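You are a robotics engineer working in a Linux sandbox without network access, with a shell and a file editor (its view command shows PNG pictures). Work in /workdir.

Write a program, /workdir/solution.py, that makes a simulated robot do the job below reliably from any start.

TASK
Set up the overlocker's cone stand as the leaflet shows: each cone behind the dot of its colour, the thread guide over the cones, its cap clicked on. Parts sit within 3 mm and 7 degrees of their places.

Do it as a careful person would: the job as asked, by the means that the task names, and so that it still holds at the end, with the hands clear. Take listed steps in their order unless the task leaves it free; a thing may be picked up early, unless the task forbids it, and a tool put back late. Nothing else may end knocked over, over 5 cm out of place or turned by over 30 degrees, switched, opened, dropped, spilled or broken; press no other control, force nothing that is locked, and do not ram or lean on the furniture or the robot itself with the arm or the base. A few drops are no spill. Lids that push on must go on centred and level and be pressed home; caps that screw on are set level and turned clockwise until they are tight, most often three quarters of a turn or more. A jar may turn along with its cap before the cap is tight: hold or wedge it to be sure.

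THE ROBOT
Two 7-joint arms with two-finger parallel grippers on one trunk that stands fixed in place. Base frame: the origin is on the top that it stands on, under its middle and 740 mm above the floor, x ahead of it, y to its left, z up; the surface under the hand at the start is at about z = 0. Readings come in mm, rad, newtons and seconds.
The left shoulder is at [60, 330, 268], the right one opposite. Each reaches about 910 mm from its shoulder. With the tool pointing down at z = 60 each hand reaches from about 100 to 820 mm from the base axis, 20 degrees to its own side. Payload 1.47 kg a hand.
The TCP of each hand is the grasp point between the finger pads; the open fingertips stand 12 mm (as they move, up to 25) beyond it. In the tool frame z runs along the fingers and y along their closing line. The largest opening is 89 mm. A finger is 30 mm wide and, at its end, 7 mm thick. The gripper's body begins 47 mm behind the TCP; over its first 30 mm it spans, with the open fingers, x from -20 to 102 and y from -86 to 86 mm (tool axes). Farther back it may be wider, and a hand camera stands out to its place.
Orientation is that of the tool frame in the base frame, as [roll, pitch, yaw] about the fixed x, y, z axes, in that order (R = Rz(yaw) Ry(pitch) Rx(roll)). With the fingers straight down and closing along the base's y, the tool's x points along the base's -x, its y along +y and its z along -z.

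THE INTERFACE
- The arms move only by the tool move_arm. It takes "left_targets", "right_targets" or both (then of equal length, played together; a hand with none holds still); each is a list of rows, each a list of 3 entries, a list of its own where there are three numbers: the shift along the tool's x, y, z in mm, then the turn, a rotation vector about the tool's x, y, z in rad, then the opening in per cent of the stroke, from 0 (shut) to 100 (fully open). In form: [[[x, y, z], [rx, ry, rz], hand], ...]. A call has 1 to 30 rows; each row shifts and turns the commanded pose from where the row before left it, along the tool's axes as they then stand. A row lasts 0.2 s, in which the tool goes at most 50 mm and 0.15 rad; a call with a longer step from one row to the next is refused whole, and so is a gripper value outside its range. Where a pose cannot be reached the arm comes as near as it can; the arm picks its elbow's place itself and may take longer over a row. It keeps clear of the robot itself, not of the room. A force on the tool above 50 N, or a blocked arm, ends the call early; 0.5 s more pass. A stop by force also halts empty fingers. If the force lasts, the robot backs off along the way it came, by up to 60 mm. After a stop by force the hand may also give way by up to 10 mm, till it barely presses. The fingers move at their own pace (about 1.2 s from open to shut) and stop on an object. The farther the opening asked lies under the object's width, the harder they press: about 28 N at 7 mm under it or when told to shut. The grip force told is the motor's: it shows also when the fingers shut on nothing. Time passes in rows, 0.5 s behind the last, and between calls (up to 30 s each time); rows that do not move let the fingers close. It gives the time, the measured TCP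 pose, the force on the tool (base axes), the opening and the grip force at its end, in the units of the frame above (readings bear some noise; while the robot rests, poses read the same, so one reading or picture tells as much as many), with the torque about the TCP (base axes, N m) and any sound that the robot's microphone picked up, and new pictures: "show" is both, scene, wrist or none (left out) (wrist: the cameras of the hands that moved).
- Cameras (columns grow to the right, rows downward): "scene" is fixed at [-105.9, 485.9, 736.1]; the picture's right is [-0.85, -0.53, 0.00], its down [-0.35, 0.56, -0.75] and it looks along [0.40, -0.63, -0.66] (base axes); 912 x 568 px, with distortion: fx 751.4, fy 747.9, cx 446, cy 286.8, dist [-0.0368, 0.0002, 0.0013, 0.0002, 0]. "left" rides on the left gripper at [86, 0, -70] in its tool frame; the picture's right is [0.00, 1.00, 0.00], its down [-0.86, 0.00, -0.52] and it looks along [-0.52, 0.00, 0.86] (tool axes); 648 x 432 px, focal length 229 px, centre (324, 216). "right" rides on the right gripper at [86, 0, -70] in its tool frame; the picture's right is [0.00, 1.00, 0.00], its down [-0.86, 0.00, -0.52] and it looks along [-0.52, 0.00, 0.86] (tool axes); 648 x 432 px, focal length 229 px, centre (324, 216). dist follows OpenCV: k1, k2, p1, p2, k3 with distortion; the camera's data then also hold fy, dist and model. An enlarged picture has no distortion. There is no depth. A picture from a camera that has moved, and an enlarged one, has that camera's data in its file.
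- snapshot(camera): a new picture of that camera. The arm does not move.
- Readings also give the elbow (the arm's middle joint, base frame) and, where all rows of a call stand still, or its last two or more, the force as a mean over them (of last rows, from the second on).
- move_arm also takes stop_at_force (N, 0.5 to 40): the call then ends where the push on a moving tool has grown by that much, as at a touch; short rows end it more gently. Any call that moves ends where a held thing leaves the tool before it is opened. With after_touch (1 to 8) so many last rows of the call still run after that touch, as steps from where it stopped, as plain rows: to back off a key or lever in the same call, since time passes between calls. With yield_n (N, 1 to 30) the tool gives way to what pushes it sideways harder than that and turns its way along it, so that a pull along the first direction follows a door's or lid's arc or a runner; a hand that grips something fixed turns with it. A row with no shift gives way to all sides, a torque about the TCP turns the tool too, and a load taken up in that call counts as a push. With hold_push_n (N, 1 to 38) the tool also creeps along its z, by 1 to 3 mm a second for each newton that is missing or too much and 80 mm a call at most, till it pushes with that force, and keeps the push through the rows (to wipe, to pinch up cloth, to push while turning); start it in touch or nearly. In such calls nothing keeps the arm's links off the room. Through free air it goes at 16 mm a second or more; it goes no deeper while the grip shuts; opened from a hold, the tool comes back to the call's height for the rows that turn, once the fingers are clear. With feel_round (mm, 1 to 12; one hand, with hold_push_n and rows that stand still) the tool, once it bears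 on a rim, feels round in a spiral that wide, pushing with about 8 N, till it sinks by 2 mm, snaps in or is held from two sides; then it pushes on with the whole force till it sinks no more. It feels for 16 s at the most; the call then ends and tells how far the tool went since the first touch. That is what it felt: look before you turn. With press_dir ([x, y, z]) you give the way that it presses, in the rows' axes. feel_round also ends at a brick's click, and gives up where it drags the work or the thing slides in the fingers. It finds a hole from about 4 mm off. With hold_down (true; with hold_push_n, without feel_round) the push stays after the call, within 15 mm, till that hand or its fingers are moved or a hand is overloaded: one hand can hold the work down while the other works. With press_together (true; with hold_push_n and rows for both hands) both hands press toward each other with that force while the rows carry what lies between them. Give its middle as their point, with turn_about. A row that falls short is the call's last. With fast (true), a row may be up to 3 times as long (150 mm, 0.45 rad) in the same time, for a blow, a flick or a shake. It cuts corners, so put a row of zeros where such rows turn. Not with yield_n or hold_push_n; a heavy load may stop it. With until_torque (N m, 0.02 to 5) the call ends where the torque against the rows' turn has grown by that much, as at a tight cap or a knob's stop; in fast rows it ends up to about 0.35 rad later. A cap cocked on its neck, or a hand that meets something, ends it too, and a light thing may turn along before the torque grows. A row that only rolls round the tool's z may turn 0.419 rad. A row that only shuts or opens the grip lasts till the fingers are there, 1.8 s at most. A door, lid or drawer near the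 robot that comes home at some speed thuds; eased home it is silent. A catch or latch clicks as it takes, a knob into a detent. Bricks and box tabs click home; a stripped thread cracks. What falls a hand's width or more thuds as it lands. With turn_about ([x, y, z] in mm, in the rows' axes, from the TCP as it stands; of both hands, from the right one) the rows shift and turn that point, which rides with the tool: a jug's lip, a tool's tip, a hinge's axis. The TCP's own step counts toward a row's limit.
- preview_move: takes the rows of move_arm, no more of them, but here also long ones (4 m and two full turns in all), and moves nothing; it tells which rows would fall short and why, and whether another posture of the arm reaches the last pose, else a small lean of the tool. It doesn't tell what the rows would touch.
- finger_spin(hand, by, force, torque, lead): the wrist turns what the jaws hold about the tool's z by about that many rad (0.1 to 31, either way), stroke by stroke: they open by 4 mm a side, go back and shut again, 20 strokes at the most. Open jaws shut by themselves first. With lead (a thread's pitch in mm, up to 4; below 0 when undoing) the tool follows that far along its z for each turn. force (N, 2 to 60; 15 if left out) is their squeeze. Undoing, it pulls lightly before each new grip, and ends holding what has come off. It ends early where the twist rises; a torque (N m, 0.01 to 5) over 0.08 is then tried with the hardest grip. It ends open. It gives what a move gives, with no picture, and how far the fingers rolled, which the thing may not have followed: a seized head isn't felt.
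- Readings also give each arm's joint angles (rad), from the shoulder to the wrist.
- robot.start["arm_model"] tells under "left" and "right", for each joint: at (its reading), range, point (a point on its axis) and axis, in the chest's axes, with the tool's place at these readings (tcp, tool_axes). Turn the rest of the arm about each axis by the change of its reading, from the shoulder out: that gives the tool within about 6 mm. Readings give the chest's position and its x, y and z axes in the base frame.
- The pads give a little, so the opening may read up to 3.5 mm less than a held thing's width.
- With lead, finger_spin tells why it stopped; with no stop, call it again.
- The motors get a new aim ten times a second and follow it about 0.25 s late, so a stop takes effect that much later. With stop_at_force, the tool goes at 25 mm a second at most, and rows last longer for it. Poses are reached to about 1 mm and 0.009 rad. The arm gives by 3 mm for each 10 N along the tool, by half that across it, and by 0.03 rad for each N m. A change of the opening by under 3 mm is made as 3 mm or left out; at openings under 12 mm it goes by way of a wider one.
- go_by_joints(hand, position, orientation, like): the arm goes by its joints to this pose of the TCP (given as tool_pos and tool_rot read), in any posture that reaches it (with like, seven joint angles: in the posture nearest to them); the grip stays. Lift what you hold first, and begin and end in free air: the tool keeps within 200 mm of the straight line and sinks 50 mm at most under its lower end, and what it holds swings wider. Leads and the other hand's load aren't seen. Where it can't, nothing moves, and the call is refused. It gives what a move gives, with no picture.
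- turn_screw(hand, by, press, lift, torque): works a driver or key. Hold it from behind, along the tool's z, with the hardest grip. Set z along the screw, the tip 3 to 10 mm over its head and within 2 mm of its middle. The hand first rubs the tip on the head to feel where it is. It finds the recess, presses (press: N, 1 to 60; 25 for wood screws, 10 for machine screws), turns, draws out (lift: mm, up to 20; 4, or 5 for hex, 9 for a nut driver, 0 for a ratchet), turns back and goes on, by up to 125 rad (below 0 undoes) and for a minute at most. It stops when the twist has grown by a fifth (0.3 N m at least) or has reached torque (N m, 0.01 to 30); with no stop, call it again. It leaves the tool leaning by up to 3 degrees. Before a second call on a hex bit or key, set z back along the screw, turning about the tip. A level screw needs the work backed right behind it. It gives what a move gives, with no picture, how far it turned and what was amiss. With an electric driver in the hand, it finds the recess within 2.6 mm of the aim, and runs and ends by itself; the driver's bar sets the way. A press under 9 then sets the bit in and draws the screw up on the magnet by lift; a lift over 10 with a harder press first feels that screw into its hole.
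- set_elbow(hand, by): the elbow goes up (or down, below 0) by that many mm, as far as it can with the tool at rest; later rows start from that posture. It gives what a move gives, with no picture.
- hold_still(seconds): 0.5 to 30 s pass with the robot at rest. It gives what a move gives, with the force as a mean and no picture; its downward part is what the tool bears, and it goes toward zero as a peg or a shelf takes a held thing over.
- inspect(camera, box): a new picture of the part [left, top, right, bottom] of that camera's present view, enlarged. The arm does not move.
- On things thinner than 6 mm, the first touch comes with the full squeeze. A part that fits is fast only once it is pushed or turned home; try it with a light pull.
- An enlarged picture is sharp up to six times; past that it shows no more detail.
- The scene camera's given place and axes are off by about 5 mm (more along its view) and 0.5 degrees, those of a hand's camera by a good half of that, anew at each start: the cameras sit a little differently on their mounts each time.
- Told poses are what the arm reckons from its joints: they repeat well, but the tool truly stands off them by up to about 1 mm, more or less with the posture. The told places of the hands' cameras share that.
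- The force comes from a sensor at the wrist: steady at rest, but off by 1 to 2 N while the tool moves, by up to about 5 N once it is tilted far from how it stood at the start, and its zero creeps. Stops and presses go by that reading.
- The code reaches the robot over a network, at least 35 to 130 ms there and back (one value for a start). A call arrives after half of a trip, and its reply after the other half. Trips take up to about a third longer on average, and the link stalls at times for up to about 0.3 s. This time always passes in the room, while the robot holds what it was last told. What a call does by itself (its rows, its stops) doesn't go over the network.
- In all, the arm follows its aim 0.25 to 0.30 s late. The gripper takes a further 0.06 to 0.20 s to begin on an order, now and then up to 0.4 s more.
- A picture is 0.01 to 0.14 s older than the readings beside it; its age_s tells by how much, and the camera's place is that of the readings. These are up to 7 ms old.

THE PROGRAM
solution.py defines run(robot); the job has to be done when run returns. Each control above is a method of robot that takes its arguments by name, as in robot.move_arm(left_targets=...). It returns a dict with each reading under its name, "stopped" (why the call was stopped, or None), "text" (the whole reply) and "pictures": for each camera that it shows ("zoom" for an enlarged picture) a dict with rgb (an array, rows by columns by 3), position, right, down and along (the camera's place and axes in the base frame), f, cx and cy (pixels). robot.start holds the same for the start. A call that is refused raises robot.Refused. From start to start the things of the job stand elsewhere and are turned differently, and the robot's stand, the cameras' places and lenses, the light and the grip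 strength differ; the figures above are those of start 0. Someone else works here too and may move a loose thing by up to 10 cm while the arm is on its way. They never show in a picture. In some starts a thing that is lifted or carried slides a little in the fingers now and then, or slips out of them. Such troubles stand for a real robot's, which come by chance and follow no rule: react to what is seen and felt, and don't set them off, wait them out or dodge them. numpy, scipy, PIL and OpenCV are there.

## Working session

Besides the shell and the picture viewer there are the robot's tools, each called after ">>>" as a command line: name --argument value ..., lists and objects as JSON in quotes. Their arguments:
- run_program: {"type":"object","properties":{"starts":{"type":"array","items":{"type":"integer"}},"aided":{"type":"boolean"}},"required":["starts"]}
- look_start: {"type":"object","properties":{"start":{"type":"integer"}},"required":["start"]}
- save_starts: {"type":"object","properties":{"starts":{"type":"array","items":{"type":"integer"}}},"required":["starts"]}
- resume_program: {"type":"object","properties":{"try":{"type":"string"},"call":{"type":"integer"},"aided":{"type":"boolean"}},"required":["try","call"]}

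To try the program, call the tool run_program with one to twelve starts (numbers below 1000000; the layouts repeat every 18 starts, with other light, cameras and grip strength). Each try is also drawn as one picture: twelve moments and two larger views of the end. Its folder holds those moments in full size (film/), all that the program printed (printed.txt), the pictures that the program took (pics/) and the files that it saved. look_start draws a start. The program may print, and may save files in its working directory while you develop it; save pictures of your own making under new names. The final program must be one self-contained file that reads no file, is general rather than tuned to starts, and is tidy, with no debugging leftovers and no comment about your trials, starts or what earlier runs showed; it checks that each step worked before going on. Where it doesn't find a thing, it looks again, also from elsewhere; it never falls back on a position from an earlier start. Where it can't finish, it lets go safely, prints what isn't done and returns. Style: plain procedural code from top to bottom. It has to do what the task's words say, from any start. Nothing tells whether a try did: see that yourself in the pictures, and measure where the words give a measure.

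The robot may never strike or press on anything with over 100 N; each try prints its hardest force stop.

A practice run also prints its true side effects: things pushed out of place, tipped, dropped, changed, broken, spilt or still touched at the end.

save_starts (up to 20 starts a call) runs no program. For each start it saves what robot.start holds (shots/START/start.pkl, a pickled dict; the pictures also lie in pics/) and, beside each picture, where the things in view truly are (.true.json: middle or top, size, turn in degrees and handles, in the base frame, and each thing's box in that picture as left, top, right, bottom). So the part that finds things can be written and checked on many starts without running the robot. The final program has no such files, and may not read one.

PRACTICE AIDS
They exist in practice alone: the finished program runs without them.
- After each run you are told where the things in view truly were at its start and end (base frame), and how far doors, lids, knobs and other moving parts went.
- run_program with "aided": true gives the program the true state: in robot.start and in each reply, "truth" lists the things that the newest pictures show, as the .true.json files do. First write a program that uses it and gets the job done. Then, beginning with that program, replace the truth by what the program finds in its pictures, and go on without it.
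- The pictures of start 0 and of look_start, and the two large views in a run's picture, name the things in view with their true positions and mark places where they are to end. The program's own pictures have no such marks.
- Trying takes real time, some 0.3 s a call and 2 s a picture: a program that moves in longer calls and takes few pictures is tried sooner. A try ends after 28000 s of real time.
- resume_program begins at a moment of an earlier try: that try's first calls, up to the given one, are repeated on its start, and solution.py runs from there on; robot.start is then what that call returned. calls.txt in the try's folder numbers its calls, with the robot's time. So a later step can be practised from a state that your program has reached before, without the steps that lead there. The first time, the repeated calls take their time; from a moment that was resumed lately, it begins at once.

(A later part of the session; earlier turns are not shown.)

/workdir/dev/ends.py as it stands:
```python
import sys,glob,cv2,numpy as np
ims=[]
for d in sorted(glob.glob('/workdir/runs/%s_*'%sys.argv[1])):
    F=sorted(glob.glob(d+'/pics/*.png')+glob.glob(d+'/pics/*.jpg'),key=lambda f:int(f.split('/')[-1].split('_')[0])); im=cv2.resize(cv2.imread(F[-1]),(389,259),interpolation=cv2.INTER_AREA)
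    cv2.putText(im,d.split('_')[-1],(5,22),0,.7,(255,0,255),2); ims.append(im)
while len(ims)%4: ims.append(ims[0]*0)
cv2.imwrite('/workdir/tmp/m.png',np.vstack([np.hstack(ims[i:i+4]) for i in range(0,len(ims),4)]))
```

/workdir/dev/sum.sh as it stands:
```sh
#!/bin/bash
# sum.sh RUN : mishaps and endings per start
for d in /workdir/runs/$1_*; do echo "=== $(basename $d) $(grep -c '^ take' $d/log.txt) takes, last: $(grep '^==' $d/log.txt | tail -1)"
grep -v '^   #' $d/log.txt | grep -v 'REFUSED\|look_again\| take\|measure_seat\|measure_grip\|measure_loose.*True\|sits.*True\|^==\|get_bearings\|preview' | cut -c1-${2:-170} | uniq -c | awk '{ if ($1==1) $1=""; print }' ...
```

```bash
cd /workdir && cat src/a_parts.py src/b_motion.py
```

```text
"""Sets up the overlocker's cone stand in the order of its leaflet.

Every part goes through the same round: find it with a hand camera, measure it from close by,
take it, measure it in the fingers, measure its seat, ease it in by feel, and look at the result.
Lengths are in mm and angles in rad. A pose is a 4 x 4 matrix in the base frame; a part's own
frame has its origin in the middle of its foot and z along its axis.
"""
from itertools import permutations, product
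from types import SimpleNamespace

import cv2
import numpy as np
from scipy.optimize import least_squares
from scipy.spatial import ConvexHull, KDTree
from scipy.spatial.transform import Rotation


class Mishap(Exception):
    """A move or a check went wrong; the step is taken up again from a fresh look."""


# ---------------------------------------------------------------- poses

def shift(x=0.0, y=0.0, z=0.0):
    pose = np.eye(4)
    pose[:3, 3] = x, y, z
    return pose


def turn(x=0.0, y=0.0, z=0.0):
    pose = np.eye(4)
    pose[:3, :3] = cv2.Rodrigues(np.array([x, y, z], float))[0]
    return pose


def inverse(pose):
    return np.linalg.inv(pose)


def moved(pose, points):
    return np.asarray(points, float) @ pose[:3, :3].T + pose[:3, 3]


def unit(vector):
    return vector / (np.linalg.norm(vector, axis=-1, keepdims=True) + 1e-9)


def wrapped(angle):
    return (angle + np.pi) % (2 * np.pi) - np.pi


def apart(one, other):
    """The level distance between two poses."""
    return np.linalg.norm(one[:2, 3] - other[:2, 3])


def lean(pose):
    return np.arccos(np.clip(pose[2, 2], -1, 1))


def heading(pose):
    return np.arctan2(-pose[0, 1], pose[1, 1])


# ---------------------------------------------------------------- the parts

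def disc(radius, z, x=0.0, y=0.0):
    angles = np.linspace(0, 2 * np.pi, 40, endpoint=False)
    return np.c_[x + radius * np.cos(angles), y + radius * np.sin(angles), np.full(40, z)]


def oblong(length, width, z, x=0.0, y=0.0):
    corners = np.array([[1, 1], [-1, 1], [-1, -1], [1, -1]]) * [length / 2, width / 2] + [x, y]
    return np.c_[corners, np.full(4, z)]


def turned(*profile):
    """A convex round body from (radius, height) pairs."""
    return [disc(radius, z) for radius, z in profile]


def block(length, width, bottom, top, x=0.0, y=0.0):
    return [oblong(length, width, bottom, x, y), oblong(length, width, top, x, y)]


PLATE = 22.0                                # thickness of the stand's base plate
SLOTS = (-114.0, -38.0, 38.0, 114.0)        # the pins' places along the plate
DOT = -40.0                                 # from a pin to its coloured dot
SOCKET = 50.0                               # from the row of pins to the mast
RACK = (-78.0, -26.0, 26.0, 78.0)           # the pins' places along their rack
REST = 12.0                                 # the height of the rests that the guide comes on
DOUBTFUL = 0.45                             # a fit that scores less may be a shadow or a stain
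COLOURS = ('red', 'blue', 'green', 'yellow')

# Each shape is a list of convex bodies from the bottom up, each with the edges on its end faces.
SHAPES = {
    'column': [(turned((46, 0), (46, 300)), [])],
    'mat': [(block(278, 858, 0, 9), [oblong(278, 858, 9)])],
    'plate': [(block(86, 304, 0, PLATE, -7),
               [oblong(86, 304, PLATE, -7)] + [disc(radius, PLATE, x, y) for radius, x in ((4.3, 0), (7, DOT))
                                               for y in SLOTS]),
              (block(32, 36, 0, 40, 52), [oblong(32, 36, 40, 52), oblong(14.6, 14.6, 40, SOCKET)])],
    'rack': [(block(30, 200, 0, 21), [oblong(30, 200, 21)] + [disc(4.4, 21, 0, y) for y in RACK])],
    'low block': [(block(28, 28, 0, 24), [oblong(28, 28, 24)])],
    'tall block': [(block(28, 28, 0, 30), [oblong(28, 28, 30)])],
    'rests': [(block(36, 10, 0, REST, x, y), []) for x, y in ((0, 0), (-50, 84), (-50, -84))],
    'pin': [(turned((2.8, 0), (3.95, 1.8), (3.95, 98.2), (2.8, 100)), [disc(2.8, 0), disc(2.8, 100)])],
    'felt': [(turned((26, 0), (26.9, 1), (26.9, 9), (26, 10)), [disc(26, 10), disc(5.9, 10)])],
    'holder': [(turned((21, 0), (16.9, 33.6), (13, 38)), [disc(21, 0), disc(6.5, 0), disc(13, 38), disc(4.45, 38)])],
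    'cone': [(turned((26.4, 0), (28.9, 15.5), (20.8, 97.4), (17.4, 102)), []),
             (turned((12.9, 102), (11.75, 112)), [disc(11.75, 112), disc(8.6, 112)])],
    'thick mast': [([oblong(11.2, 11.2, 0)] + block(13.8, 13.8, 3, 136), []),
                   (block(17.5, 17.5, 136, 165), [oblong(17.5, 17.5, 165), oblong(10.6, 10.6, 165)])],
    'thin mast': [([oblong(7.2, 7.2, 0)] + block(9.8, 9.8, 3, 86), []),
                  (block(17.7, 17.7, 86, 89), [oblong(17.7, 17.7, 89)]),
                  (block(9.8, 9.8, 89, 101.5), [oblong(9.8, 9.8, 101.5)]),
                  (turned((4, 101.5), (4, 111.4), (2.9, 114)), [disc(2.9, 114)])],
    'guide': [(block(14, 248, 0, 10, -SOCKET), [oblong(14, 248, z, -SOCKET) for z in (0, 10)]),
              (block(32, 14, 0, 10, -27), []),
              (block(22, 22, 0, 14), [oblong(size, size, z) for size in (22, 10.4) for z in (0, 14)])],
    'cap': [(turned((11.8, 0), (11.8, 17.5), (9.9, 20)), [disc(11.8, 0), disc(5.6, 0), disc(11.8, 17.5), disc(9.9, 20)])],
}

# How a part is handled. height: its length; sides: in how many ways it fits (0 if it is round);
# tips: where on it the fingertips go; width: what it measures there; waist and girth: the same when it
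# is found lying; widest: the most that a good grip reads; wide or narrow, and squeeze: the openings
# before and in the grip; depth: how far it slides from the mouth of its seat to the bottom; short: how
# far above the bottom it is let go; gaps: from how high over the mouth it is lined up.
HANDLING = {
    'pin': SimpleNamespace(height=100, sides=0, tips=56, width=8, waist=30, girth=8, widest=11,
                           wide=30, narrow=15, squeeze=0, depth=18, short=0, gaps=[30]),
    'felt': SimpleNamespace(height=10, sides=0, tips=0.5, width=50, waist=0.5, girth=50, widest=56,
                            wide=68, narrow=60, squeeze=49, depth=82, short=16, gaps=[55]),
    'holder': SimpleNamespace(height=38, sides=0, tips=14, width=38, waist=8, girth=38, widest=45,
                              wide=56, narrow=48, squeeze=0, depth=72, short=0, gaps=[50]),
    'cone': SimpleNamespace(height=112, sides=0, tips=76, width=46, waist=52, girth=49, widest=56,
                            wide=66, narrow=57, squeeze=0, depth=72, short=0, gaps=[85]),
    'thick mast': SimpleNamespace(height=165, sides=4, tips=127, width=18, waist=78, girth=14, widest=20.5,
                                  wide=40, narrow=24, squeeze=0, depth=31.7, short=0, gaps=[60, 15]),
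    'thin mast': SimpleNamespace(height=114, sides=4, tips=92, width=10, waist=33, girth=14, widest=12.5,
                                 wide=32, narrow=18, squeeze=0, depth=27, short=0, gaps=[45, 9]),
    'guide': SimpleNamespace(height=14, sides=1, tips=2, width=22, waist=2, girth=22, widest=25,
                             wide=44, narrow=28, squeeze=0, depth=25, short=0, gaps=[45]),
    'cap': SimpleNamespace(height=20, sides=0, tips=5, width=24, waist=2, girth=23, widest=27,
                           wide=42, narrow=30, squeeze=0, depth=11, short=0, gaps=[35]),
    'fingertips': SimpleNamespace(sides=0, width=0, wide=0, narrow=0),
}
STANDS_ALONE = ('felt', 'holder', 'cone', 'guide', 'cap')
COMES_IN = {'pin': 'rack', 'thick mast': 'tall block', 'thin mast': 'low block', 'guide': 'rests'}
RESTS_ON = {'pin': 'plate', 'felt': 'pin', 'holder': 'pin', 'cone': 'plate',
            'thick mast': 'plate', 'thin mast': 'thick mast', 'guide': 'thin mast', 'cap': 'thin mast'}
FOOT = {'pin': 4, 'felt': 18, 'holder': 28, 'cone': 32,         # how high over the foot of what it rests on
        'thick mast': 8.3, 'thin mast': 138, 'guide': 89, 'cap': 103}
SAG = np.array([-6, 0, 0, 0, -0.1, 0])      # how the guide's weight leans it within the play of the masts


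def thing(kind, pose, colour=None, score=0.0):
    return SimpleNamespace(kind=kind, pose=pose, colour=colour, score=score)


def middle(item):
    """The middle of a thing's main body."""
    return moved(item.pose, MIDDLES[item.kind])


def end_for_end(item):
    return item.pose @ shift(z=HANDLING[item.kind].height) @ turn(x=np.pi)


def forget(job, item):
    job.things = [other for other in job.things if other is not item]


def like_things(job):
    """The loose parts of the kind that is wanted now."""
    return [item for item in job.things if (item.kind, item.colour) == job.wanted]


def seat_of(job, kind, slot):
    """Where a part's foot belongs."""
    if RESTS_ON[kind] != 'plate':
        return job.fitted[RESTS_ON[kind], slot].pose @ shift(z=FOOT[kind])
    return job.plate.pose @ (shift(SOCKET, 0, FOOT[kind]) if kind == 'thick mast' else shift(0, SLOTS[slot], FOOT[kind]))


def along_edges(ring, spacing):
    """Points along a closed line, at most about `spacing` from each other."""
    sides = np.roll(ring, -1, axis=0) - ring
    counts = np.ceil(np.linalg.norm(sides, axis=1) / spacing).astype(int)
    side = np.repeat(np.arange(len(ring)), counts)
    share = (np.arange(len(side)) - (np.cumsum(counts) - counts)[side]) / counts[side]
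    return ring[side] + share[:, None] * sides[side]


def skin(kind):
    """Points all over a shape's sides and wide round ends, for keeping clear of it."""
    points = []
    for rings, _ in SHAPES[kind]:
        points += [ring[::4] * [0.55, 0.55, 1] for ring in (rings[0], rings[-1]) if len(ring) > 4 and ring[0, 0] > 20]
        for low, high in zip(rings, rings[1:]):
            for ring in np.linspace(low, high, 2 + int((high[0, 2] - low[0, 2]) / 12)):
                points.append(along_edges(ring, 8) if len(ring) == 4 else ring[::2])
    return np.vstack(points)


SKINS = {kind: skin(kind) for kind in SHAPES}
CORNERS = {kind: np.vstack([ring for rings, _ in shape for ring in rings]) for kind, shape in SHAPES.items()}
MIDDLES = {kind: (shape[0][0][0] + shape[0][0][-1]).mean(axis=0) / 2 for kind, shape in SHAPES.items()}


# ---------------------------------------------------------------- moving the arms

SHOULDERS = {'left': np.array([60.0, 330.0, 268.0]), 'right': np.array([60.0, -330.0, 268.0])}
FEET = {'left': (60.0, 330.0), 'right': (60.0, -330.0), 'trunk': (0.0, 0.0)}
COLUMNS = [thing('column', shift(*foot)) for foot in FEET.values()]
OUTWARD = {'left': 1, 'right': -1}
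OTHER = {'left': 'right', 'right': 'left'}
UPPER_ARM, FOREARM, WRIST_OFFSET, HAND_LENGTH = 297.7, 351.2, 76.0, 247.0
STROKE = 89.2
BULGES = np.array([[90, 0, -80], [0, 65, -40], [0, -65, -40], [-37, 0, -110]])      # camera, knuckles, back
DOWN = turn(y=np.pi)                        # fingers straight down, closing along the base's y


def fingertips(opening):
    """How far the fingertips stand beyond the TCP."""
    return np.sqrt(55 ** 2 - (opening / 2 - 8.2) ** 2) - 30


def bearing(hand, pose):
    return np.arctan2(pose[1, 3] - SHOULDERS[hand][1], pose[0, 3] - SHOULDERS[hand][0])


def radius(hand, pose):
    return np.linalg.norm(pose[:2, 3] - SHOULDERS[hand][:2])


def around(hand, angle, distance, z, twist):
    """A downward tool pose given about the arm's own axis; twist 0 has the camera on the inside."""
    return shift(*SHOULDERS[hand][:2], z) @ turn(z=angle) @ shift(distance) @ turn(z=twist) @ DOWN


def posture(hand, tool, flipped):
    """The arm with its elbow up at this tool pose, or None if it is too near a limit there.

    With the wrist flipped over, the hand gets close to the arm's own base but less far out.
    """
    if np.linalg.norm(moved(tool, BULGES)[:, :2] - FEET[hand], axis=1).min() < 97:
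        return None
    axis = tool[:3, 2]
    back = tool[:3, 3] - HAND_LENGTH * axis - SHOULDERS[hand]
    forearm = unit(back * [1, 1, 0])
    for _ in range(5):
        wrist = back + (1 if flipped else -1) * WRIST_OFFSET * unit(forearm - forearm @ axis * axis)
        span = np.linalg.norm(wrist)
        if not 172 < span < 632:
            return None
        q1 = np.arctan2(wrist[1], wrist[0])
        q2 = (np.arctan2(np.hypot(*wrist[:2]), wrist[2]) - 0.1773
              - np.arccos((UPPER_ARM ** 2 + span ** 2 - FOREARM ** 2) / (2 * UPPER_ARM * span)))
        q4 = np.arccos((span ** 2 - UPPER_ARM ** 2 - FOREARM ** 2) / (2 * UPPER_ARM * FOREARM)) + 0.4
        frame = (turn(z=q1) @ turn(y=q2 + q4))[:3, :3]
        forearm = frame[:, 2]
    rest = frame.T @ tool[:3, :3] * [-1, -1, 1]
    mirror = -OUTWARD[hand]
    q5 = mirror * np.arctan2(rest[1, 2], rest[0, 2])
    q6 = np.arccos(np.clip(rest[2, 2], -1, 1))
    q7 = mirror * np.arctan2(rest[2, 1], -rest[2, 0])
    if flipped:
        if not -1.2 < q5 < 0.25 or q6 > 1.6:
            return None
        q5, q6, q7 = min(q5 + np.pi, 2.85), -q6, wrapped(q7 + np.pi)
    if abs(q7) > (2.75 if flipped else 2.85) or abs(q5) > 2.85 or not 0.15 < abs(q6) < 2.6 or abs(q1) > 2.6:
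        return None
    return SimpleNamespace(angles=[mirror * q1, q2, 0, q4, q5, q6, q7], span=span,
                           wrist=wrist + SHOULDERS[hand], forearm=forearm)


def tool_pose(job, hand):
    pose = shift(*job.now[hand + '_tool_pos'])
    pose[:3, :3] = Rotation.from_euler('xyz', job.now[hand + '_tool_rot']).as_matrix()
    return pose


def command(job, hand, control, /, **arguments):
    """Runs one control that moves an arm, and returns why it stopped early ('' if it did not)."""
    job.now = control(**arguments)
    stopped = job.now['stopped'] or ''
    job.heard += ' ' + str(job.now.get('heard', ''))
    job.aim[hand] = tool_pose(job, hand)
    if 'left the tool' in stopped and job.held:
        raise Mishap('it slipped out of the fingers')
    if 'out of reach' in job.now['text']:
        raise Mishap(f'the {hand} arm fell short')
    return stopped


def rows_to(job, hand, goal, step):
    """Equal rows that lead straight from the commanded pose to the goal."""
    start = job.aim[hand]
    way = start[:3, :3].T @ (goal[:3, 3] - start[:3, 3])
    spin = Rotation.from_matrix(start[:3, :3].T @ goal[:3, :3]).as_rotvec()
    count = 1 + int(max(np.linalg.norm(way) / step, np.linalg.norm(spin) / 0.14))
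    return [[(turn(*spin * i / count)[:3, :3].T @ way / count).tolist(), (spin / count).tolist(),
             min(100.0, job.opening[hand] / STROKE * 100)] for i in range(count)]


def line(job, hand, goal, step=None, touch=None):
    """Moves straight to the goal, briskly only upward. With `touch` (N) it ends at a contact, and then returns True."""
    start = job.aim[hand]
    rows = rows_to(job, hand, goal, step or (45 if goal[2, 3] > start[2, 3] + 10 else 20))
    guard = {'stop_at_force': touch} if touch else {}
    for first in range(0, len(rows), 30):
        stopped = command(job, hand, job.robot.move_arm, **{hand + '_targets': rows[first:first + 30]}, **guard)
        if stopped and not touch:
            raise Mishap('the hand met something on its way')
        if stopped:
            if "row's line" in stopped:
                way = unit(goal[:3, 3] - start[:3, 3])
                reached = start[:3, 3] + way * ((job.aim[hand][:3, 3] - start[:3, 3]) @ way)
                job.aim[hand] = shift(*reached - goal[:3, 3]) @ goal
            return True
    if np.linalg.norm(job.aim[hand][:3, 3] - goal[:3, 3]) < 2.5:
        job.aim[hand] = goal
    return False


def in_reach(job, hand, goal):
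    rows = rows_to(job, hand, goal, 45)
    return 'every row is in reach' in job.robot.preview_move(**{hand + '_targets': rows})['text']


def set_fingers(job, hand, opening):
    aim = job.aim[hand]
    job.opening[hand] = opening
    for _ in range(2):
        stopped = command(job, hand, job.robot.move_arm, **{hand + '_targets': rows_to(job, hand, job.aim[hand], 1)})
        if 'left the tool' not in stopped:
            break
    job.aim[hand] = aim


def press(job, hand, seat, force, seconds=1.2, **options):
    """Pushes down along a seat's axis."""
    rows = rows_to(job, hand, job.aim[hand], 1) * round(seconds / 0.2)
    way = -seat[:3, 2] @ job.aim[hand][:3, :3]
    if way[2] < 0.98:
        options['press_dir'] = way.tolist()
    command(job, hand, job.robot.move_arm, **{hand + '_targets': rows}, hold_push_n=force, **options)


def arc(hand, start, goal, flipped, count):
    """Poses on the way round the arm's own axis, with the wrist rolling through its free range."""
    ends = []
    for pose in (start, goal):
        twist = heading(pose) - bearing(hand, pose)
        place = [bearing(hand, pose), radius(hand, pose), pose[2, 3], wrapped(twist) if flipped else twist % (2 * np.pi)]
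        slant = inverse(around(hand, *place)) @ pose
        ends.append(np.r_[place, Rotation.from_matrix(slant[:3, :3]).as_rotvec()])
    return [around(hand, *place[:4]) @ turn(*place[4:]) for place in np.linspace(*ends, count + 1)[1:]]


def by_joints(job, hand, goal, flipped):
    """Goes to a pose by the joints, which also puts the elbow back up. Returns False if it cannot."""
    arm = posture(hand, goal, flipped)
    if arm is None:
        return False
    try:
        stopped = command(job, hand, job.robot.go_by_joints, hand=hand, position=goal[:3, 3].tolist(),
                          orientation=Rotation.from_matrix(goal[:3, :3]).as_euler('xyz').tolist(),
                          like=[float(angle) for angle in arm.angles])
    except job.robot.Refused:
        return False
    if stopped:
        raise Mishap('the arm met something on its way')
    job.aim[hand] = goal
    return True


def leaning(hand, pose):
    """The pose leant sideways, which takes a flipped wrist off its limit."""
    angle = bearing(hand, pose)
    place = shift(*pose[:3, 3])
    return place @ turn(*0.2 * OUTWARD[hand] * np.array([np.cos(angle), np.sin(angle), 0])) @ inverse(place) @ pose


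def swing(job, hand, goal, flipped):
    """Goes to a pose through free air: by the joints, or else in short legs, some of them by rows."""
    legs = 1 + int(abs(bearing(hand, goal) - bearing(hand, job.aim[hand])) / 1.4)
    if all(by_joints(job, hand, pose, flipped) for pose in arc(hand, job.aim[hand], goal, flipped, legs)):
        return
    way = arc(hand, job.aim[hand], goal, flipped, 3)
    if flipped and is_flipped(job, hand):
        way = [leaning(hand, pose) for pose in [job.aim[hand]] + way] + [goal]
    for pose in way:
        if not by_joints(job, hand, pose, flipped):
            if flipped == is_flipped(job, hand) and in_reach(job, hand, pose):
                line(job, hand, pose)
            elif pose is way[-1]:
                raise Mishap(f'the {hand} arm cannot go there')


def is_flipped(job, hand):
    return job.now[hand + '_joint angles'][5] < 0


def raised(job, tool, hang=25.0):
    """The tool lifted till what hangs under it passes over everything."""
    return shift(z=job.tallest + 55 + hang - tool[2, 3]) @ tool


def rise(job, hand, hang=25.0):
    """Lifts the hand straight up, or aslant where the arm cannot."""
    high = raised(job, job.aim[hand], hang)
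    if high[2, 3] > job.aim[hand][2, 3] + 5:
        outward = unit(high[:2, 3] - FEET[hand])
        goals = (shift(*size * outward) @ high for size in (0, 25, -25, 80, -80))
        line(job, hand, next((goal for goal in goals if in_reach(job, hand, goal)), high))


def sideways(job, hand):
    """The nearer of the two twists that suit the wrist both ways round."""
    twist = wrapped(heading(job.aim[hand]) - bearing(hand, job.aim[hand]))
    return np.pi / 2 if twist > 0 else -np.pi / 2


def park(job, hand):
    swing(job, hand, around(hand, 1.3 * OUTWARD[hand], 450, 330, sideways(job, hand)), is_flipped(job, hand))


def travel(job, hand, goal, flipped):
    """Brings a raised hand to another raised pose, after the other arm has made way."""
    for other in job.at_work - {hand}:
        park(job, other)
    job.at_work = {hand}
    if flipped != is_flipped(job, hand):
        open_air = around(hand, np.clip(bearing(hand, goal), -0.7, 0.7), 330, 370, sideways(job, hand))
        swing(job, hand, open_air, not flipped)
        swing(job, hand, open_air, flipped)
    swing(job, hand, goal, flipped)
```

>>> run_program --starts '[186,187,188,189,191,192,193,197]'

```text
start 186: the program ran to its end; ended at 945 s after 683 calls; force stops 0; side effects: none; picture: runs/040_start186/film.png
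truly, at the start (base frame, mm): spool pin middle [232.0, 373.0, 59.0], turned -90.0 degrees; cone holder middle [377.0, -218.0, 28.0], turned 78.0 degrees; yellow overlock cone middle [422.0, 245.0, 65.0], turned -90.0 degrees; spool pin middle [232.0, 321.0, 59.0], turned -90.0 degrees; felt cushion middle [240.0, -303.0, 14.0], turned -90.0 degrees; cone holder middle [350.0, -329.0, 28.0], turned -143.0 degrees; green overlock cone middle [322.0, 345.0, 65.0], turned -90.0 degrees; spool pin middle [232.0, 269.0, 59.0], turned -90.0 degrees; felt cushion middle [272.0, -425.0, 14.0], turned -118.0 degrees; cone holder middle [441.0, -209.0, 28.0], turned -94.0 degrees; blue overlock cone middle [436.0, 333.0, 65.0], turned 116.0 degrees; spool pin middle [232.0, 217.0, 59.0], turned -90.0 degrees; felt cushion middle [479.0, -372.0, 12.0], turned 89.0 degrees; cone holder middle [424.0, -303.0, 28.0], turned -90.0 degrees; red overlock cone middle [322.0, 245.0, 65.0], turned -90.0 degrees; thick mast middle [407.0, 165.0, 92.0], turned -90.0 degrees
truly, at the end (base frame, mm): felt cushion middle [257.0, -114.0, 36.0], turned 168.0 degrees; yellow overlock cone middle [257.0, 115.0, 97.0], turned -90.0 degrees; felt cushion middle [257.0, -38.0, 36.0], turned -162.0 degrees; green overlock cone middle [258.0, 37.0, 97.0], turned -170.0 degrees; felt cushion middle [257.0, 38.0, 36.0], turned -31.0 degrees; blue overlock cone middle [257.0, -38.0, 97.0], turned -14.0 degrees; felt cushion middle [257.0, 115.0, 36.0], turned -158.0 degrees; red overlock cone middle [257.0, -115.0, 97.0], turned -20.0 degrees; thick mast middle [306.0, 0.0, 100.0], turned -180.0 degrees; thin mast middle [302.0, 1.0, 212.0], turned -90.0 degrees; thread guide middle [277.0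, 1.0, 250.0], turned -90.0 degrees; mast cap middle [299.0, 1.0, 268.0], turned -4.0 degrees

start 187: the program ran to its end; ended at 1131 s after 782 calls; force stops 0; side effects: none; picture: runs/040_start187/film.png
truly, at the start (base frame, mm): spool pin middle [232.0, 173.0, 59.0], turned -90.0 degrees; felt cushion middle [178.0, -425.0, 11.0], turned -58.0 degrees; cone holder middle [332.0, -415.0, 28.0], turned -90.0 degrees; yellow overlock cone middle [422.0, 45.0, 65.0], turned -90.0 degrees; spool pin middle [232.0, 121.0, 59.0], turned -90.0 degrees; felt cushion middle [146.0, -518.0, 5.0], turned -70.0 degrees; cone holder middle [321.0, -572.0, 28.0], turned -46.0 degrees; green overlock cone middle [322.0, 145.0, 65.0], turned -90.0 degrees; spool pin middle [232.0, 69.0, 59.0], turned -90.0 degrees; felt cushion middle [176.0, -621.0, 11.0], turned 134.0 degrees; cone holder middle [424.0, -415.0, 28.0], turned -90.0 degrees; blue overlock cone middle [420.0, 125.0, 65.0], turned -94.0 degrees; spool pin middle [232.0, 17.0, 59.0], turned -90.0 degrees; felt cushion middle [325.0, -489.0, 14.0], turned -156.0 degrees; cone holder middle [466.0, -546.0, 28.0], turned 105.0 degrees; red overlock cone middle [322.0, 45.0, 65.0], turned -90.0 degrees
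truly, at the end (base frame, mm): spool pin middle [257.0, -86.0, 63.0], turned -90.0 degrees; felt cushion middle [257.0, -314.0, 36.0], turned -128.0 degrees; cone holder middle [258.0, -314.0, 60.0], turned -90.0 degrees; yellow overlock cone middle [257.0, -86.0, 97.0], turned -90.0 degrees; spool pin middle [257.0, -162.0, 63.0], turned -100.0 degrees; felt cushion middle [257.0, -239.0, 36.0], turned -88.0 degrees; cone holder middle [258.0, -86.0, 60.0], turned 14.0 degrees; green overlock cone middle [258.0, -163.0, 97.0], turned -119.0 degrees; spool pin middle [257.0, -238.0, 63.0], turned 120.0 degrees; felt cushion middle [258.0, -161.0, 36.0], turned -64.0 degrees; cone holder middle [257.0, -239.0, 60.0], turned -140.0 degrees; blue overlock cone middle [258.0, -238.0, 97.0], turned -124.0 degrees; spool pin middle [257.0, -314.0, 63.0], turned -120.0 degrees; felt cushion middle [258.0, -85.0, 36.0], turned 43.0 degrees; cone holder middle [258.0, -162.0, 60.0], turned 175.0 degrees; red overlock cone middle [258.0, -314.0, 97.0], turned -130.0 degrees

start 188: the program ran to its end; ended at 885 s after 624 calls; force stops 0; side effects: none; picture: runs/040_start188/film.png
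truly, at the start (base frame, mm): spool pin middle [232.0, 173.0, 59.0], turned -90.0 degrees; felt cushion middle [212.0, -398.0, 14.0], turned 100.0 degrees; cone holder middle [332.0, -415.0, 28.0], turned -90.0 degrees; yellow overlock cone middle [426.0, 68.0, 65.0], turned 77.0 degrees; spool pin middle [232.0, 121.0, 59.0], turned -90.0 degrees; felt cushion middle [210.0, -503.0, 14.0], turned -120.0 degrees; cone holder middle [348.0, -584.0, 28.0], turned 98.0 degrees; green overlock cone middle [322.0, 145.0, 65.0], turned -90.0 degrees; spool pin middle [232.0, 69.0, 59.0], turned -90.0 degrees; felt cushion middle [15.0, -567.0, 5.0], turned -146.0 degrees; cone holder middle [417.0, -378.0, 28.0], turned -61.0 degrees; blue overlock cone middle [422.0, 145.0, 65.0], turned -90.0 degrees; spool pin middle [232.0, 17.0, 59.0], turned -90.0 degrees; felt cushion middle [327.0, -489.0, 14.0], turned 48.0 degrees; cone holder middle [487.0, -519.0, 24.0], turned -23.0 degrees; red overlock cone middle [322.0, 45.0, 65.0], turned -90.0 degrees
truly, at the end (base frame, mm): spool pin middle [257.0, -162.0, 63.0], turned -89.0 degrees; felt cushion middle [258.0, -314.0, 36.0], turned 125.0 degrees; cone holder middle [257.0, -238.0, 60.0], turned -90.0 degrees; yellow overlock cone middle [257.0, -86.0, 97.0], turned 87.0 degrees; spool pin middle [257.0, -86.0, 63.0], turned -169.0 degrees; felt cushion middle [256.0, -238.0, 36.0], turned -149.0 degrees; cone holder middle [257.0, -85.0, 60.0], turned -143.0 degrees; green overlock cone middle [257.0, -163.0, 97.0], turned -120.0 degrees; spool pin middle [257.0, -238.0, 63.0], turned 121.0 degrees; felt cushion middle [257.0, -162.0, 36.0], turned 19.0 degrees; cone holder middle [258.0, -314.0, 60.0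], turned -101.0 degrees; blue overlock cone middle [257.0, -239.0, 97.0], turned -120.0 degrees; spool pin middle [257.0, -314.0, 63.0], turned -119.0 degrees; felt cushion middle [258.0, -86.0, 36.0], turned -110.0 degrees; red overlock cone middle [257.0, -313.0, 97.0], turned 150.0 degrees; thick mast middle [306.0, -200.0, 100.0], turned 180.0 degrees

start 189: the program ran to its end; ended at 904 s after 677 calls; force stops 0; side effects: none; picture: runs/040_start189/film.png
truly, at the start (base frame, mm): spool pin middle [232.0, 173.0, 59.0], turned -90.0 degrees; felt cushion middle [196.0, -405.0, 14.0], turned 7.0 degrees; cone holder middle [332.0, -415.0, 28.0], turned -90.0 degrees; yellow overlock cone middle [422.0, 45.0, 65.0], turned -90.0 degrees; spool pin middle [232.0, 121.0, 59.0], turned -90.0 degrees; cone holder middle [406.0, -510.0, 28.0], turned -102.0 degrees; green overlock cone middle [322.0, 145.0, 65.0], turned -90.0 degrees; spool pin middle [232.0, 69.0, 59.0], turned -90.0 degrees; cone holder middle [403.0, -375.0, 28.0], turned -5.0 degrees; blue overlock cone middle [422.0, 145.0, 65.0], turned -90.0 degrees; spool pin middle [232.0, 17.0, 59.0], turned -90.0 degrees; felt cushion middle [319.0, -634.0, 13.0], turned 118.0 degrees; cone holder middle [467.0, -592.0, 28.0], turned 10.0 degrees; red overlock cone middle [322.0, 45.0, 65.0], turned -90.0 degrees; thick mast middle [407.0, -35.0, 92.0], turned -90.0 degrees; thin mast middle [357.0, -355.0, 66.0], turned -90.0 degrees
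truly, at the end (base frame, mm): spool pin middle [257.0, -86.0, 63.0], turned -180.0 degrees; felt cushion middle [258.0, -314.0, 36.0], turned 28.0 degrees; cone holder middle [258.0, -238.0, 60.0], turned -89.0 degrees; yellow overlock cone middle [257.0, -87.0, 97.0], turned -81.0 degrees; spool pin middle [257.0, -162.0, 63.0], turned -98.0 degrees; felt cushion middle [257.0, -237.0, 36.0], turned -128.0 degrees; cone holder middle [258.0, -86.0, 60.0], turned -72.0 degrees; green overlock cone middle [258.0, -162.0, 97.0], turned -130.0 degrees; spool pin middle [257.0, -238.0, 63.0], turned 120.0 degrees; felt cushion middle [257.0, -86.0, 36.0], turned -107.0 degrees; cone holder middle [258.0, -315.0, 60.0], turned -65.0 degrees; blue overlock cone middle [258.0, -240.0, 97.0], turned -130.0 degrees; spool pin middle [257.0, -314.0, 63.0], turned -110.0 degrees; felt cushion middle [257.0, -162.0, 36.0], turned -174.0 degrees; red overlock cone middle [258.0, -314.0, 97.0], turned 162.0 degrees; thick mast middle [306.0, -200.0, 100.0], turned -180.0 degrees

start 191: the program ran to its end; ended at 907 s after 658 calls; force stops 0; side effects: none; picture: runs/040_start191/film.png
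truly, at the start (base frame, mm): spool pin middle [232.0, 473.0, 59.0], turned -90.0 degrees; felt cushion middle [144.0, -100.0, 5.0], turned 33.0 degrees; cone holder middle [307.0, -104.0, 28.0], turned 66.0 degrees; yellow overlock cone middle [433.0, 344.0, 65.0], turned -157.0 degrees; spool pin middle [232.0, 421.0, 59.0], turned -90.0 degrees; felt cushion middle [136.0, -227.0, 5.0], turned 168.0 degrees; cone holder middle [469.0, -288.0, 28.0], turned -136.0 degrees; green overlock cone middle [322.0, 445.0, 65.0], turned -90.0 degrees; spool pin middle [232.0, 369.0, 59.0], turned -90.0 degrees; felt cushion middle [252.0, -304.0, 14.0], turned -87.0 degrees; cone holder middle [420.0, -134.0, 28.0], turned -15.0 degrees; blue overlock cone middle [411.0, 464.0, 65.0], turned -35.0 degrees; spool pin middle [232.0, 317.0, 59.0], turned -90.0 degrees; felt cushion middle [335.0, -182.0, 14.0], turned -154.0 degrees; cone holder middle [393.0, -275.0, 28.0], turned 10.0 degrees; red overlock cone middle [322.0, 345.0, 65.0], turned -90.0 degrees
truly, at the end (base frame, mm): felt cushion middle [257.0, 214.0, 36.0], turned 61.0 degrees; yellow overlock cone middle [257.0, 214.0, 97.0], turned -146.0 degrees; felt cushion middle [256.0, -14.0, 36.0], turned -144.0 degrees; green overlock cone middle [257.0, 136.0, 97.0], turned -170.0 degrees; felt cushion middle [257.0, 61.0, 36.0], turned -148.0 degrees; blue overlock cone middle [257.0, 61.0, 97.0], turned -135.0 degrees; felt cushion middle [257.0, 139.0, 36.0], turned -93.0 degrees; red overlock cone middle [258.0, -13.0, 97.0], turned -150.0 degrees; thick mast middle [306.0, 100.0, 100.0], turned -180.0 degrees; thin mast middle [302.0, 101.0, 212.0], turned -90.0 degrees; thread guide middle [277.0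, 101.0, 250.0], turned -91.0 degrees; mast cap middle [299.0, 101.0, 268.0], turned -26.0 degrees

start 192: the program ran to its end; ended at 986 s after 699 calls; force stops 0; side effects: none; picture: runs/040_start192/film.png
truly, at the start (base frame, mm): spool pin middle [232.0, 173.0, 59.0], turned -90.0 degrees; felt cushion middle [36.0, -429.0, 5.0], turned 136.0 degrees; cone holder middle [319.0, -410.0, 28.0], turned -180.0 degrees; yellow overlock cone middle [439.0, 58.0, 65.0], turned 164.0 degrees; spool pin middle [232.0, 121.0, 59.0], turned -90.0 degrees; felt cushion middle [266.0, -497.0, 14.0], turned 109.0 degrees; cone holder middle [330.0, -629.0, 28.0], turned 42.0 degrees; green overlock cone middle [322.0, 145.0, 65.0], turned -90.0 degrees; spool pin middle [232.0, 69.0, 59.0], turned -90.0 degrees; cone holder middle [441.0, -426.0, 28.0], turned 39.0 degrees; blue overlock cone middle [422.0, 145.0, 65.0], turned -90.0 degrees; spool pin middle [232.0, 17.0, 59.0], turned -90.0 degrees; felt cushion middle [350.0, -544.0, 14.0], turned 103.0 degrees; cone holder middle [424.0, -503.0, 28.0], turned -90.0 degrees; red overlock cone middle [341.0, 41.0, 65.0], turned 164.0 degrees; thick mast middle [407.0, -35.0, 92.0], turned -90.0 degrees
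truly, at the end (base frame, mm): spool pin middle [257.0, -86.0, 63.0], turned -90.0 degrees; felt cushion middle [257.0, -314.0, 36.0], turned 25.0 degrees; cone holder middle [257.0, -238.0, 60.0], turned -169.0 degrees; yellow overlock cone middle [257.0, -88.0, 97.0], turned 174.0 degrees; spool pin middle [257.0, -162.0, 63.0], turned -97.0 degrees; felt cushion middle [258.0, -238.0, 36.0], turned -87.0 degrees; cone holder middle [257.0, -87.0, 60.0], turned 121.0 degrees; green overlock cone middle [257.0, -161.0, 97.0], turned -130.0 degrees; spool pin middle [257.0, -238.0, 63.0], turned -120.0 degrees; felt cushion middle [257.0, -85.0, 36.0], turned -27.0 degrees; cone holder middle [258.0, -314.0, 60.0], turned 29.0 degrees; blue overlock cone middle [258.0, -237.0, 97.0], turned -120.0 degrees; spool pin middle [257.0, -314.0, 63.0], turned -109.0 degrees; felt cushion middle [257.0, -162.0, 36.0], turned 9.0 degrees; cone holder middle [257.0, -162.0, 60.0], turned -40.0 degrees; red overlock cone middle [258.0, -315.0, 97.0], turned 104.0 degrees

start 193: the program ran to its end; ended at 914 s after 647 calls; force stops 0; side effects: none; picture: runs/040_start193/film.png
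truly, at the start (base frame, mm): spool pin middle [232.0, 173.0, 59.0], turned -90.0 degrees; cone holder middle [419.0, -374.0, 28.0], turned -5.0 degrees; yellow overlock cone middle [406.0, 39.0, 65.0], turned 3.0 degrees; spool pin middle [232.0, 121.0, 59.0], turned -90.0 degrees; felt cushion middle [275.0, -583.0, 14.0], turned 19.0 degrees; cone holder middle [364.0, -598.0, 28.0], turned -86.0 degrees; green overlock cone middle [322.0, 145.0, 65.0], turned -90.0 degrees; spool pin middle [232.0, 69.0, 59.0], turned -90.0 degrees; cone holder middle [414.0, -433.0, 28.0], turned 90.0 degrees; blue overlock cone middle [422.0, 145.0, 65.0], turned -90.0 degrees; spool pin middle [232.0, 17.0, 59.0], turned -90.0 degrees; felt cushion middle [320.0, -479.0, 14.0], turned -157.0 degrees; cone holder middle [410.0, -532.0, 28.0], turned -162.0 degrees; red overlock cone middle [322.0, 45.0, 65.0], turned -90.0 degrees; thick mast middle [407.0, -35.0, 92.0], turned -90.0 degrees; thin mast middle [357.0, -355.0, 66.0], turned -90.0 degrees
truly, at the end (base frame, mm): spool pin middle [257.0, -162.0, 63.0], turned -170.0 degrees; felt cushion middle [257.0, -314.0, 36.0], turned -130.0 degrees; yellow overlock cone middle [257.0, -87.0, 97.0], turned 3.0 degrees; spool pin middle [257.0, -238.0, 63.0], turned -120.0 degrees; felt cushion middle [258.0, -161.0, 36.0], turned 147.0 degrees; green overlock cone middle [258.0, -163.0, 97.0], turned -130.0 degrees; spool pin middle [257.0, -86.0, 63.0], turned -135.0 degrees; felt cushion middle [257.0, -86.0, 36.0], turned -169.0 degrees; cone holder middle [258.0, -238.0, 60.0], turned 60.0 degrees; blue overlock cone middle [258.0, -238.0, 97.0], turned -130.0 degrees; spool pin middle [257.0, -314.0, 63.0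], turned -120.0 degrees; felt cushion middle [258.0, -237.0, 36.0], turned -106.0 degrees; cone holder middle [258.0, -161.0, 60.0], turned -142.0 degrees; red overlock cone middle [257.0, -314.0, 97.0], turned 170.0 degrees; thick mast middle [306.0, -200.0, 100.0], turned 180.0 degrees; thin mast middle [302.0, -199.0, 212.0], turned -90.0 degrees

start 197: the program ran to its end; ended at 1018 s after 706 calls; force stops 0; side effects: none; picture: runs/040_start197/film.png
truly, at the start (base frame, mm): spool pin middle [232.0, 173.0, 59.0], turned -90.0 degrees; felt cushion middle [184.0, -417.0, 12.0], turned 154.0 degrees; cone holder middle [332.0, -415.0, 28.0], turned -90.0 degrees; yellow overlock cone middle [422.0, 45.0, 65.0], turned -90.0 degrees; spool pin middle [232.0, 121.0, 59.0], turned -90.0 degrees; cone holder middle [332.0, -591.0, 28.0], turned -90.0 degrees; green overlock cone middle [322.0, 162.0, 65.0], turned 32.0 degrees; spool pin middle [232.0, 69.0, 59.0], turned -90.0 degrees; felt cushion middle [247.0, -549.0, 14.0], turned 142.0 degrees; cone holder middle [395.0, -437.0, 28.0], turned -179.0 degrees; blue overlock cone middle [422.0, 145.0, 65.0], turned -90.0 degrees; spool pin middle [232.0, 17.0, 59.0], turned -90.0 degrees; felt cushion middle [332.0, -503.0, 14.0], turned -90.0 degrees; cone holder middle [482.0, -511.0, 26.0], turned 57.0 degrees; red overlock cone middle [331.0, 64.0, 65.0], turned 26.0 degrees; thick mast middle [407.0, -35.0, 92.0], turned -90.0 degrees
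truly, at the end (base frame, mm): spool pin middle [257.0, -86.0, 63.0], turned 180.0 degrees; felt cushion middle [257.0, -314.0, 36.0], turned 153.0 degrees; cone holder middle [258.0, -239.0, 60.0], turned -90.0 degrees; yellow overlock cone middle [257.0, -86.0, 97.0], turned -90.0 degrees; spool pin middle [257.0, -162.0, 63.0], turned -99.0 degrees; felt cushion middle [257.0, -86.0, 36.0], turned 138.0 degrees; cone holder middle [258.0, -86.0, 60.0], turned -1.0 degrees; green overlock cone middle [257.0, -160.0, 97.0], turned -8.0 degrees; spool pin middle [257.0, -238.0, 63.0], turned -110.0 degrees; felt cushion middle [257.0, -162.0, 36.0], turned -76.0 degrees; cone holder middle [258.0, -162.0, 60.0], turned 151.0 degrees; blue overlock cone middle [257.0, -237.0, 97.0], turned -120.0 degrees; spool pin middle [257.0, -314.0, 63.0], turned -113.0 degrees; felt cushion middle [257.0, -238.0, 36.0], turned -125.0 degrees; cone holder middle [257.0, -314.0, 60.0], turned 155.0 degrees; red overlock cone middle [257.0, -315.0, 97.0], turned -25.0 degrees
```

```bash
cd /workdir && export OMP_NUM_THREADS=1 OPENBLAS_NUM_THREADS=1; dev/sum.sh 040 160 14; for d in runs/040_*; do echo $d $(grep -c snap $d/log.txt); done; python3 dev/ends.py 040; cp -r src tmp/src_040
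```

```text
=== 040_start186 22 takes, last: == cap 0 real 1339 cpu 111
 felt 3: it slipped out of the fingers
 v029 look_around [5s] +felt(258,-423,14) s0.46
 felt 2: the fingers did not close on it as they should
 v037 look_around [0s]
 The cone stand is set up.
=== 040_start187 29 takes, last: == cap 0 real 1246 cpu 94
 cap 1: the fingers met something on the way down
 v120 look_around [0s]
 cap 1: the fingers met something on the way down
 v123 look_around [0s]
 The cone stand is set up.
=== 040_start188 20 takes, last: == cap 0 real 1305 cpu 109
 The cone stand is set up.
=== 040_start189 23 takes, last: == cap 0 real 1281 cpu 93
 guide 1: it slipped out of the fingers
 v115 look_around [1s] +guide(391,-201,26) s0.43
 The cone stand is set up.
=== 040_start191 22 takes, last: == cap 0 real 1264 cpu 97
 The cone stand is set up.
=== 040_start192 24 takes, last: == cap 0 real 1401 cpu 115
 cone 1: it slipped out of the fingers
 v072 look_around [9s] +cone/r(283,-422,60) s0.63
 The cone stand is set up.
=== 040_start193 21 takes, last: == cap 0 real 1376 cpu 112
 The cone stand is set up.
=== 040_start197 23 takes, last: == cap 0 real 1470 cpu 111
      3 felt 1: the right arm fell short
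 felt 1: the right arm cannot go there
 The cone stand is set up.
runs/040_start186 1
runs/040_start187 1
runs/040_start188 1
runs/040_start189 1
runs/040_start191 1
runs/040_start192 1
runs/040_start193 1
runs/040_start197 1
```

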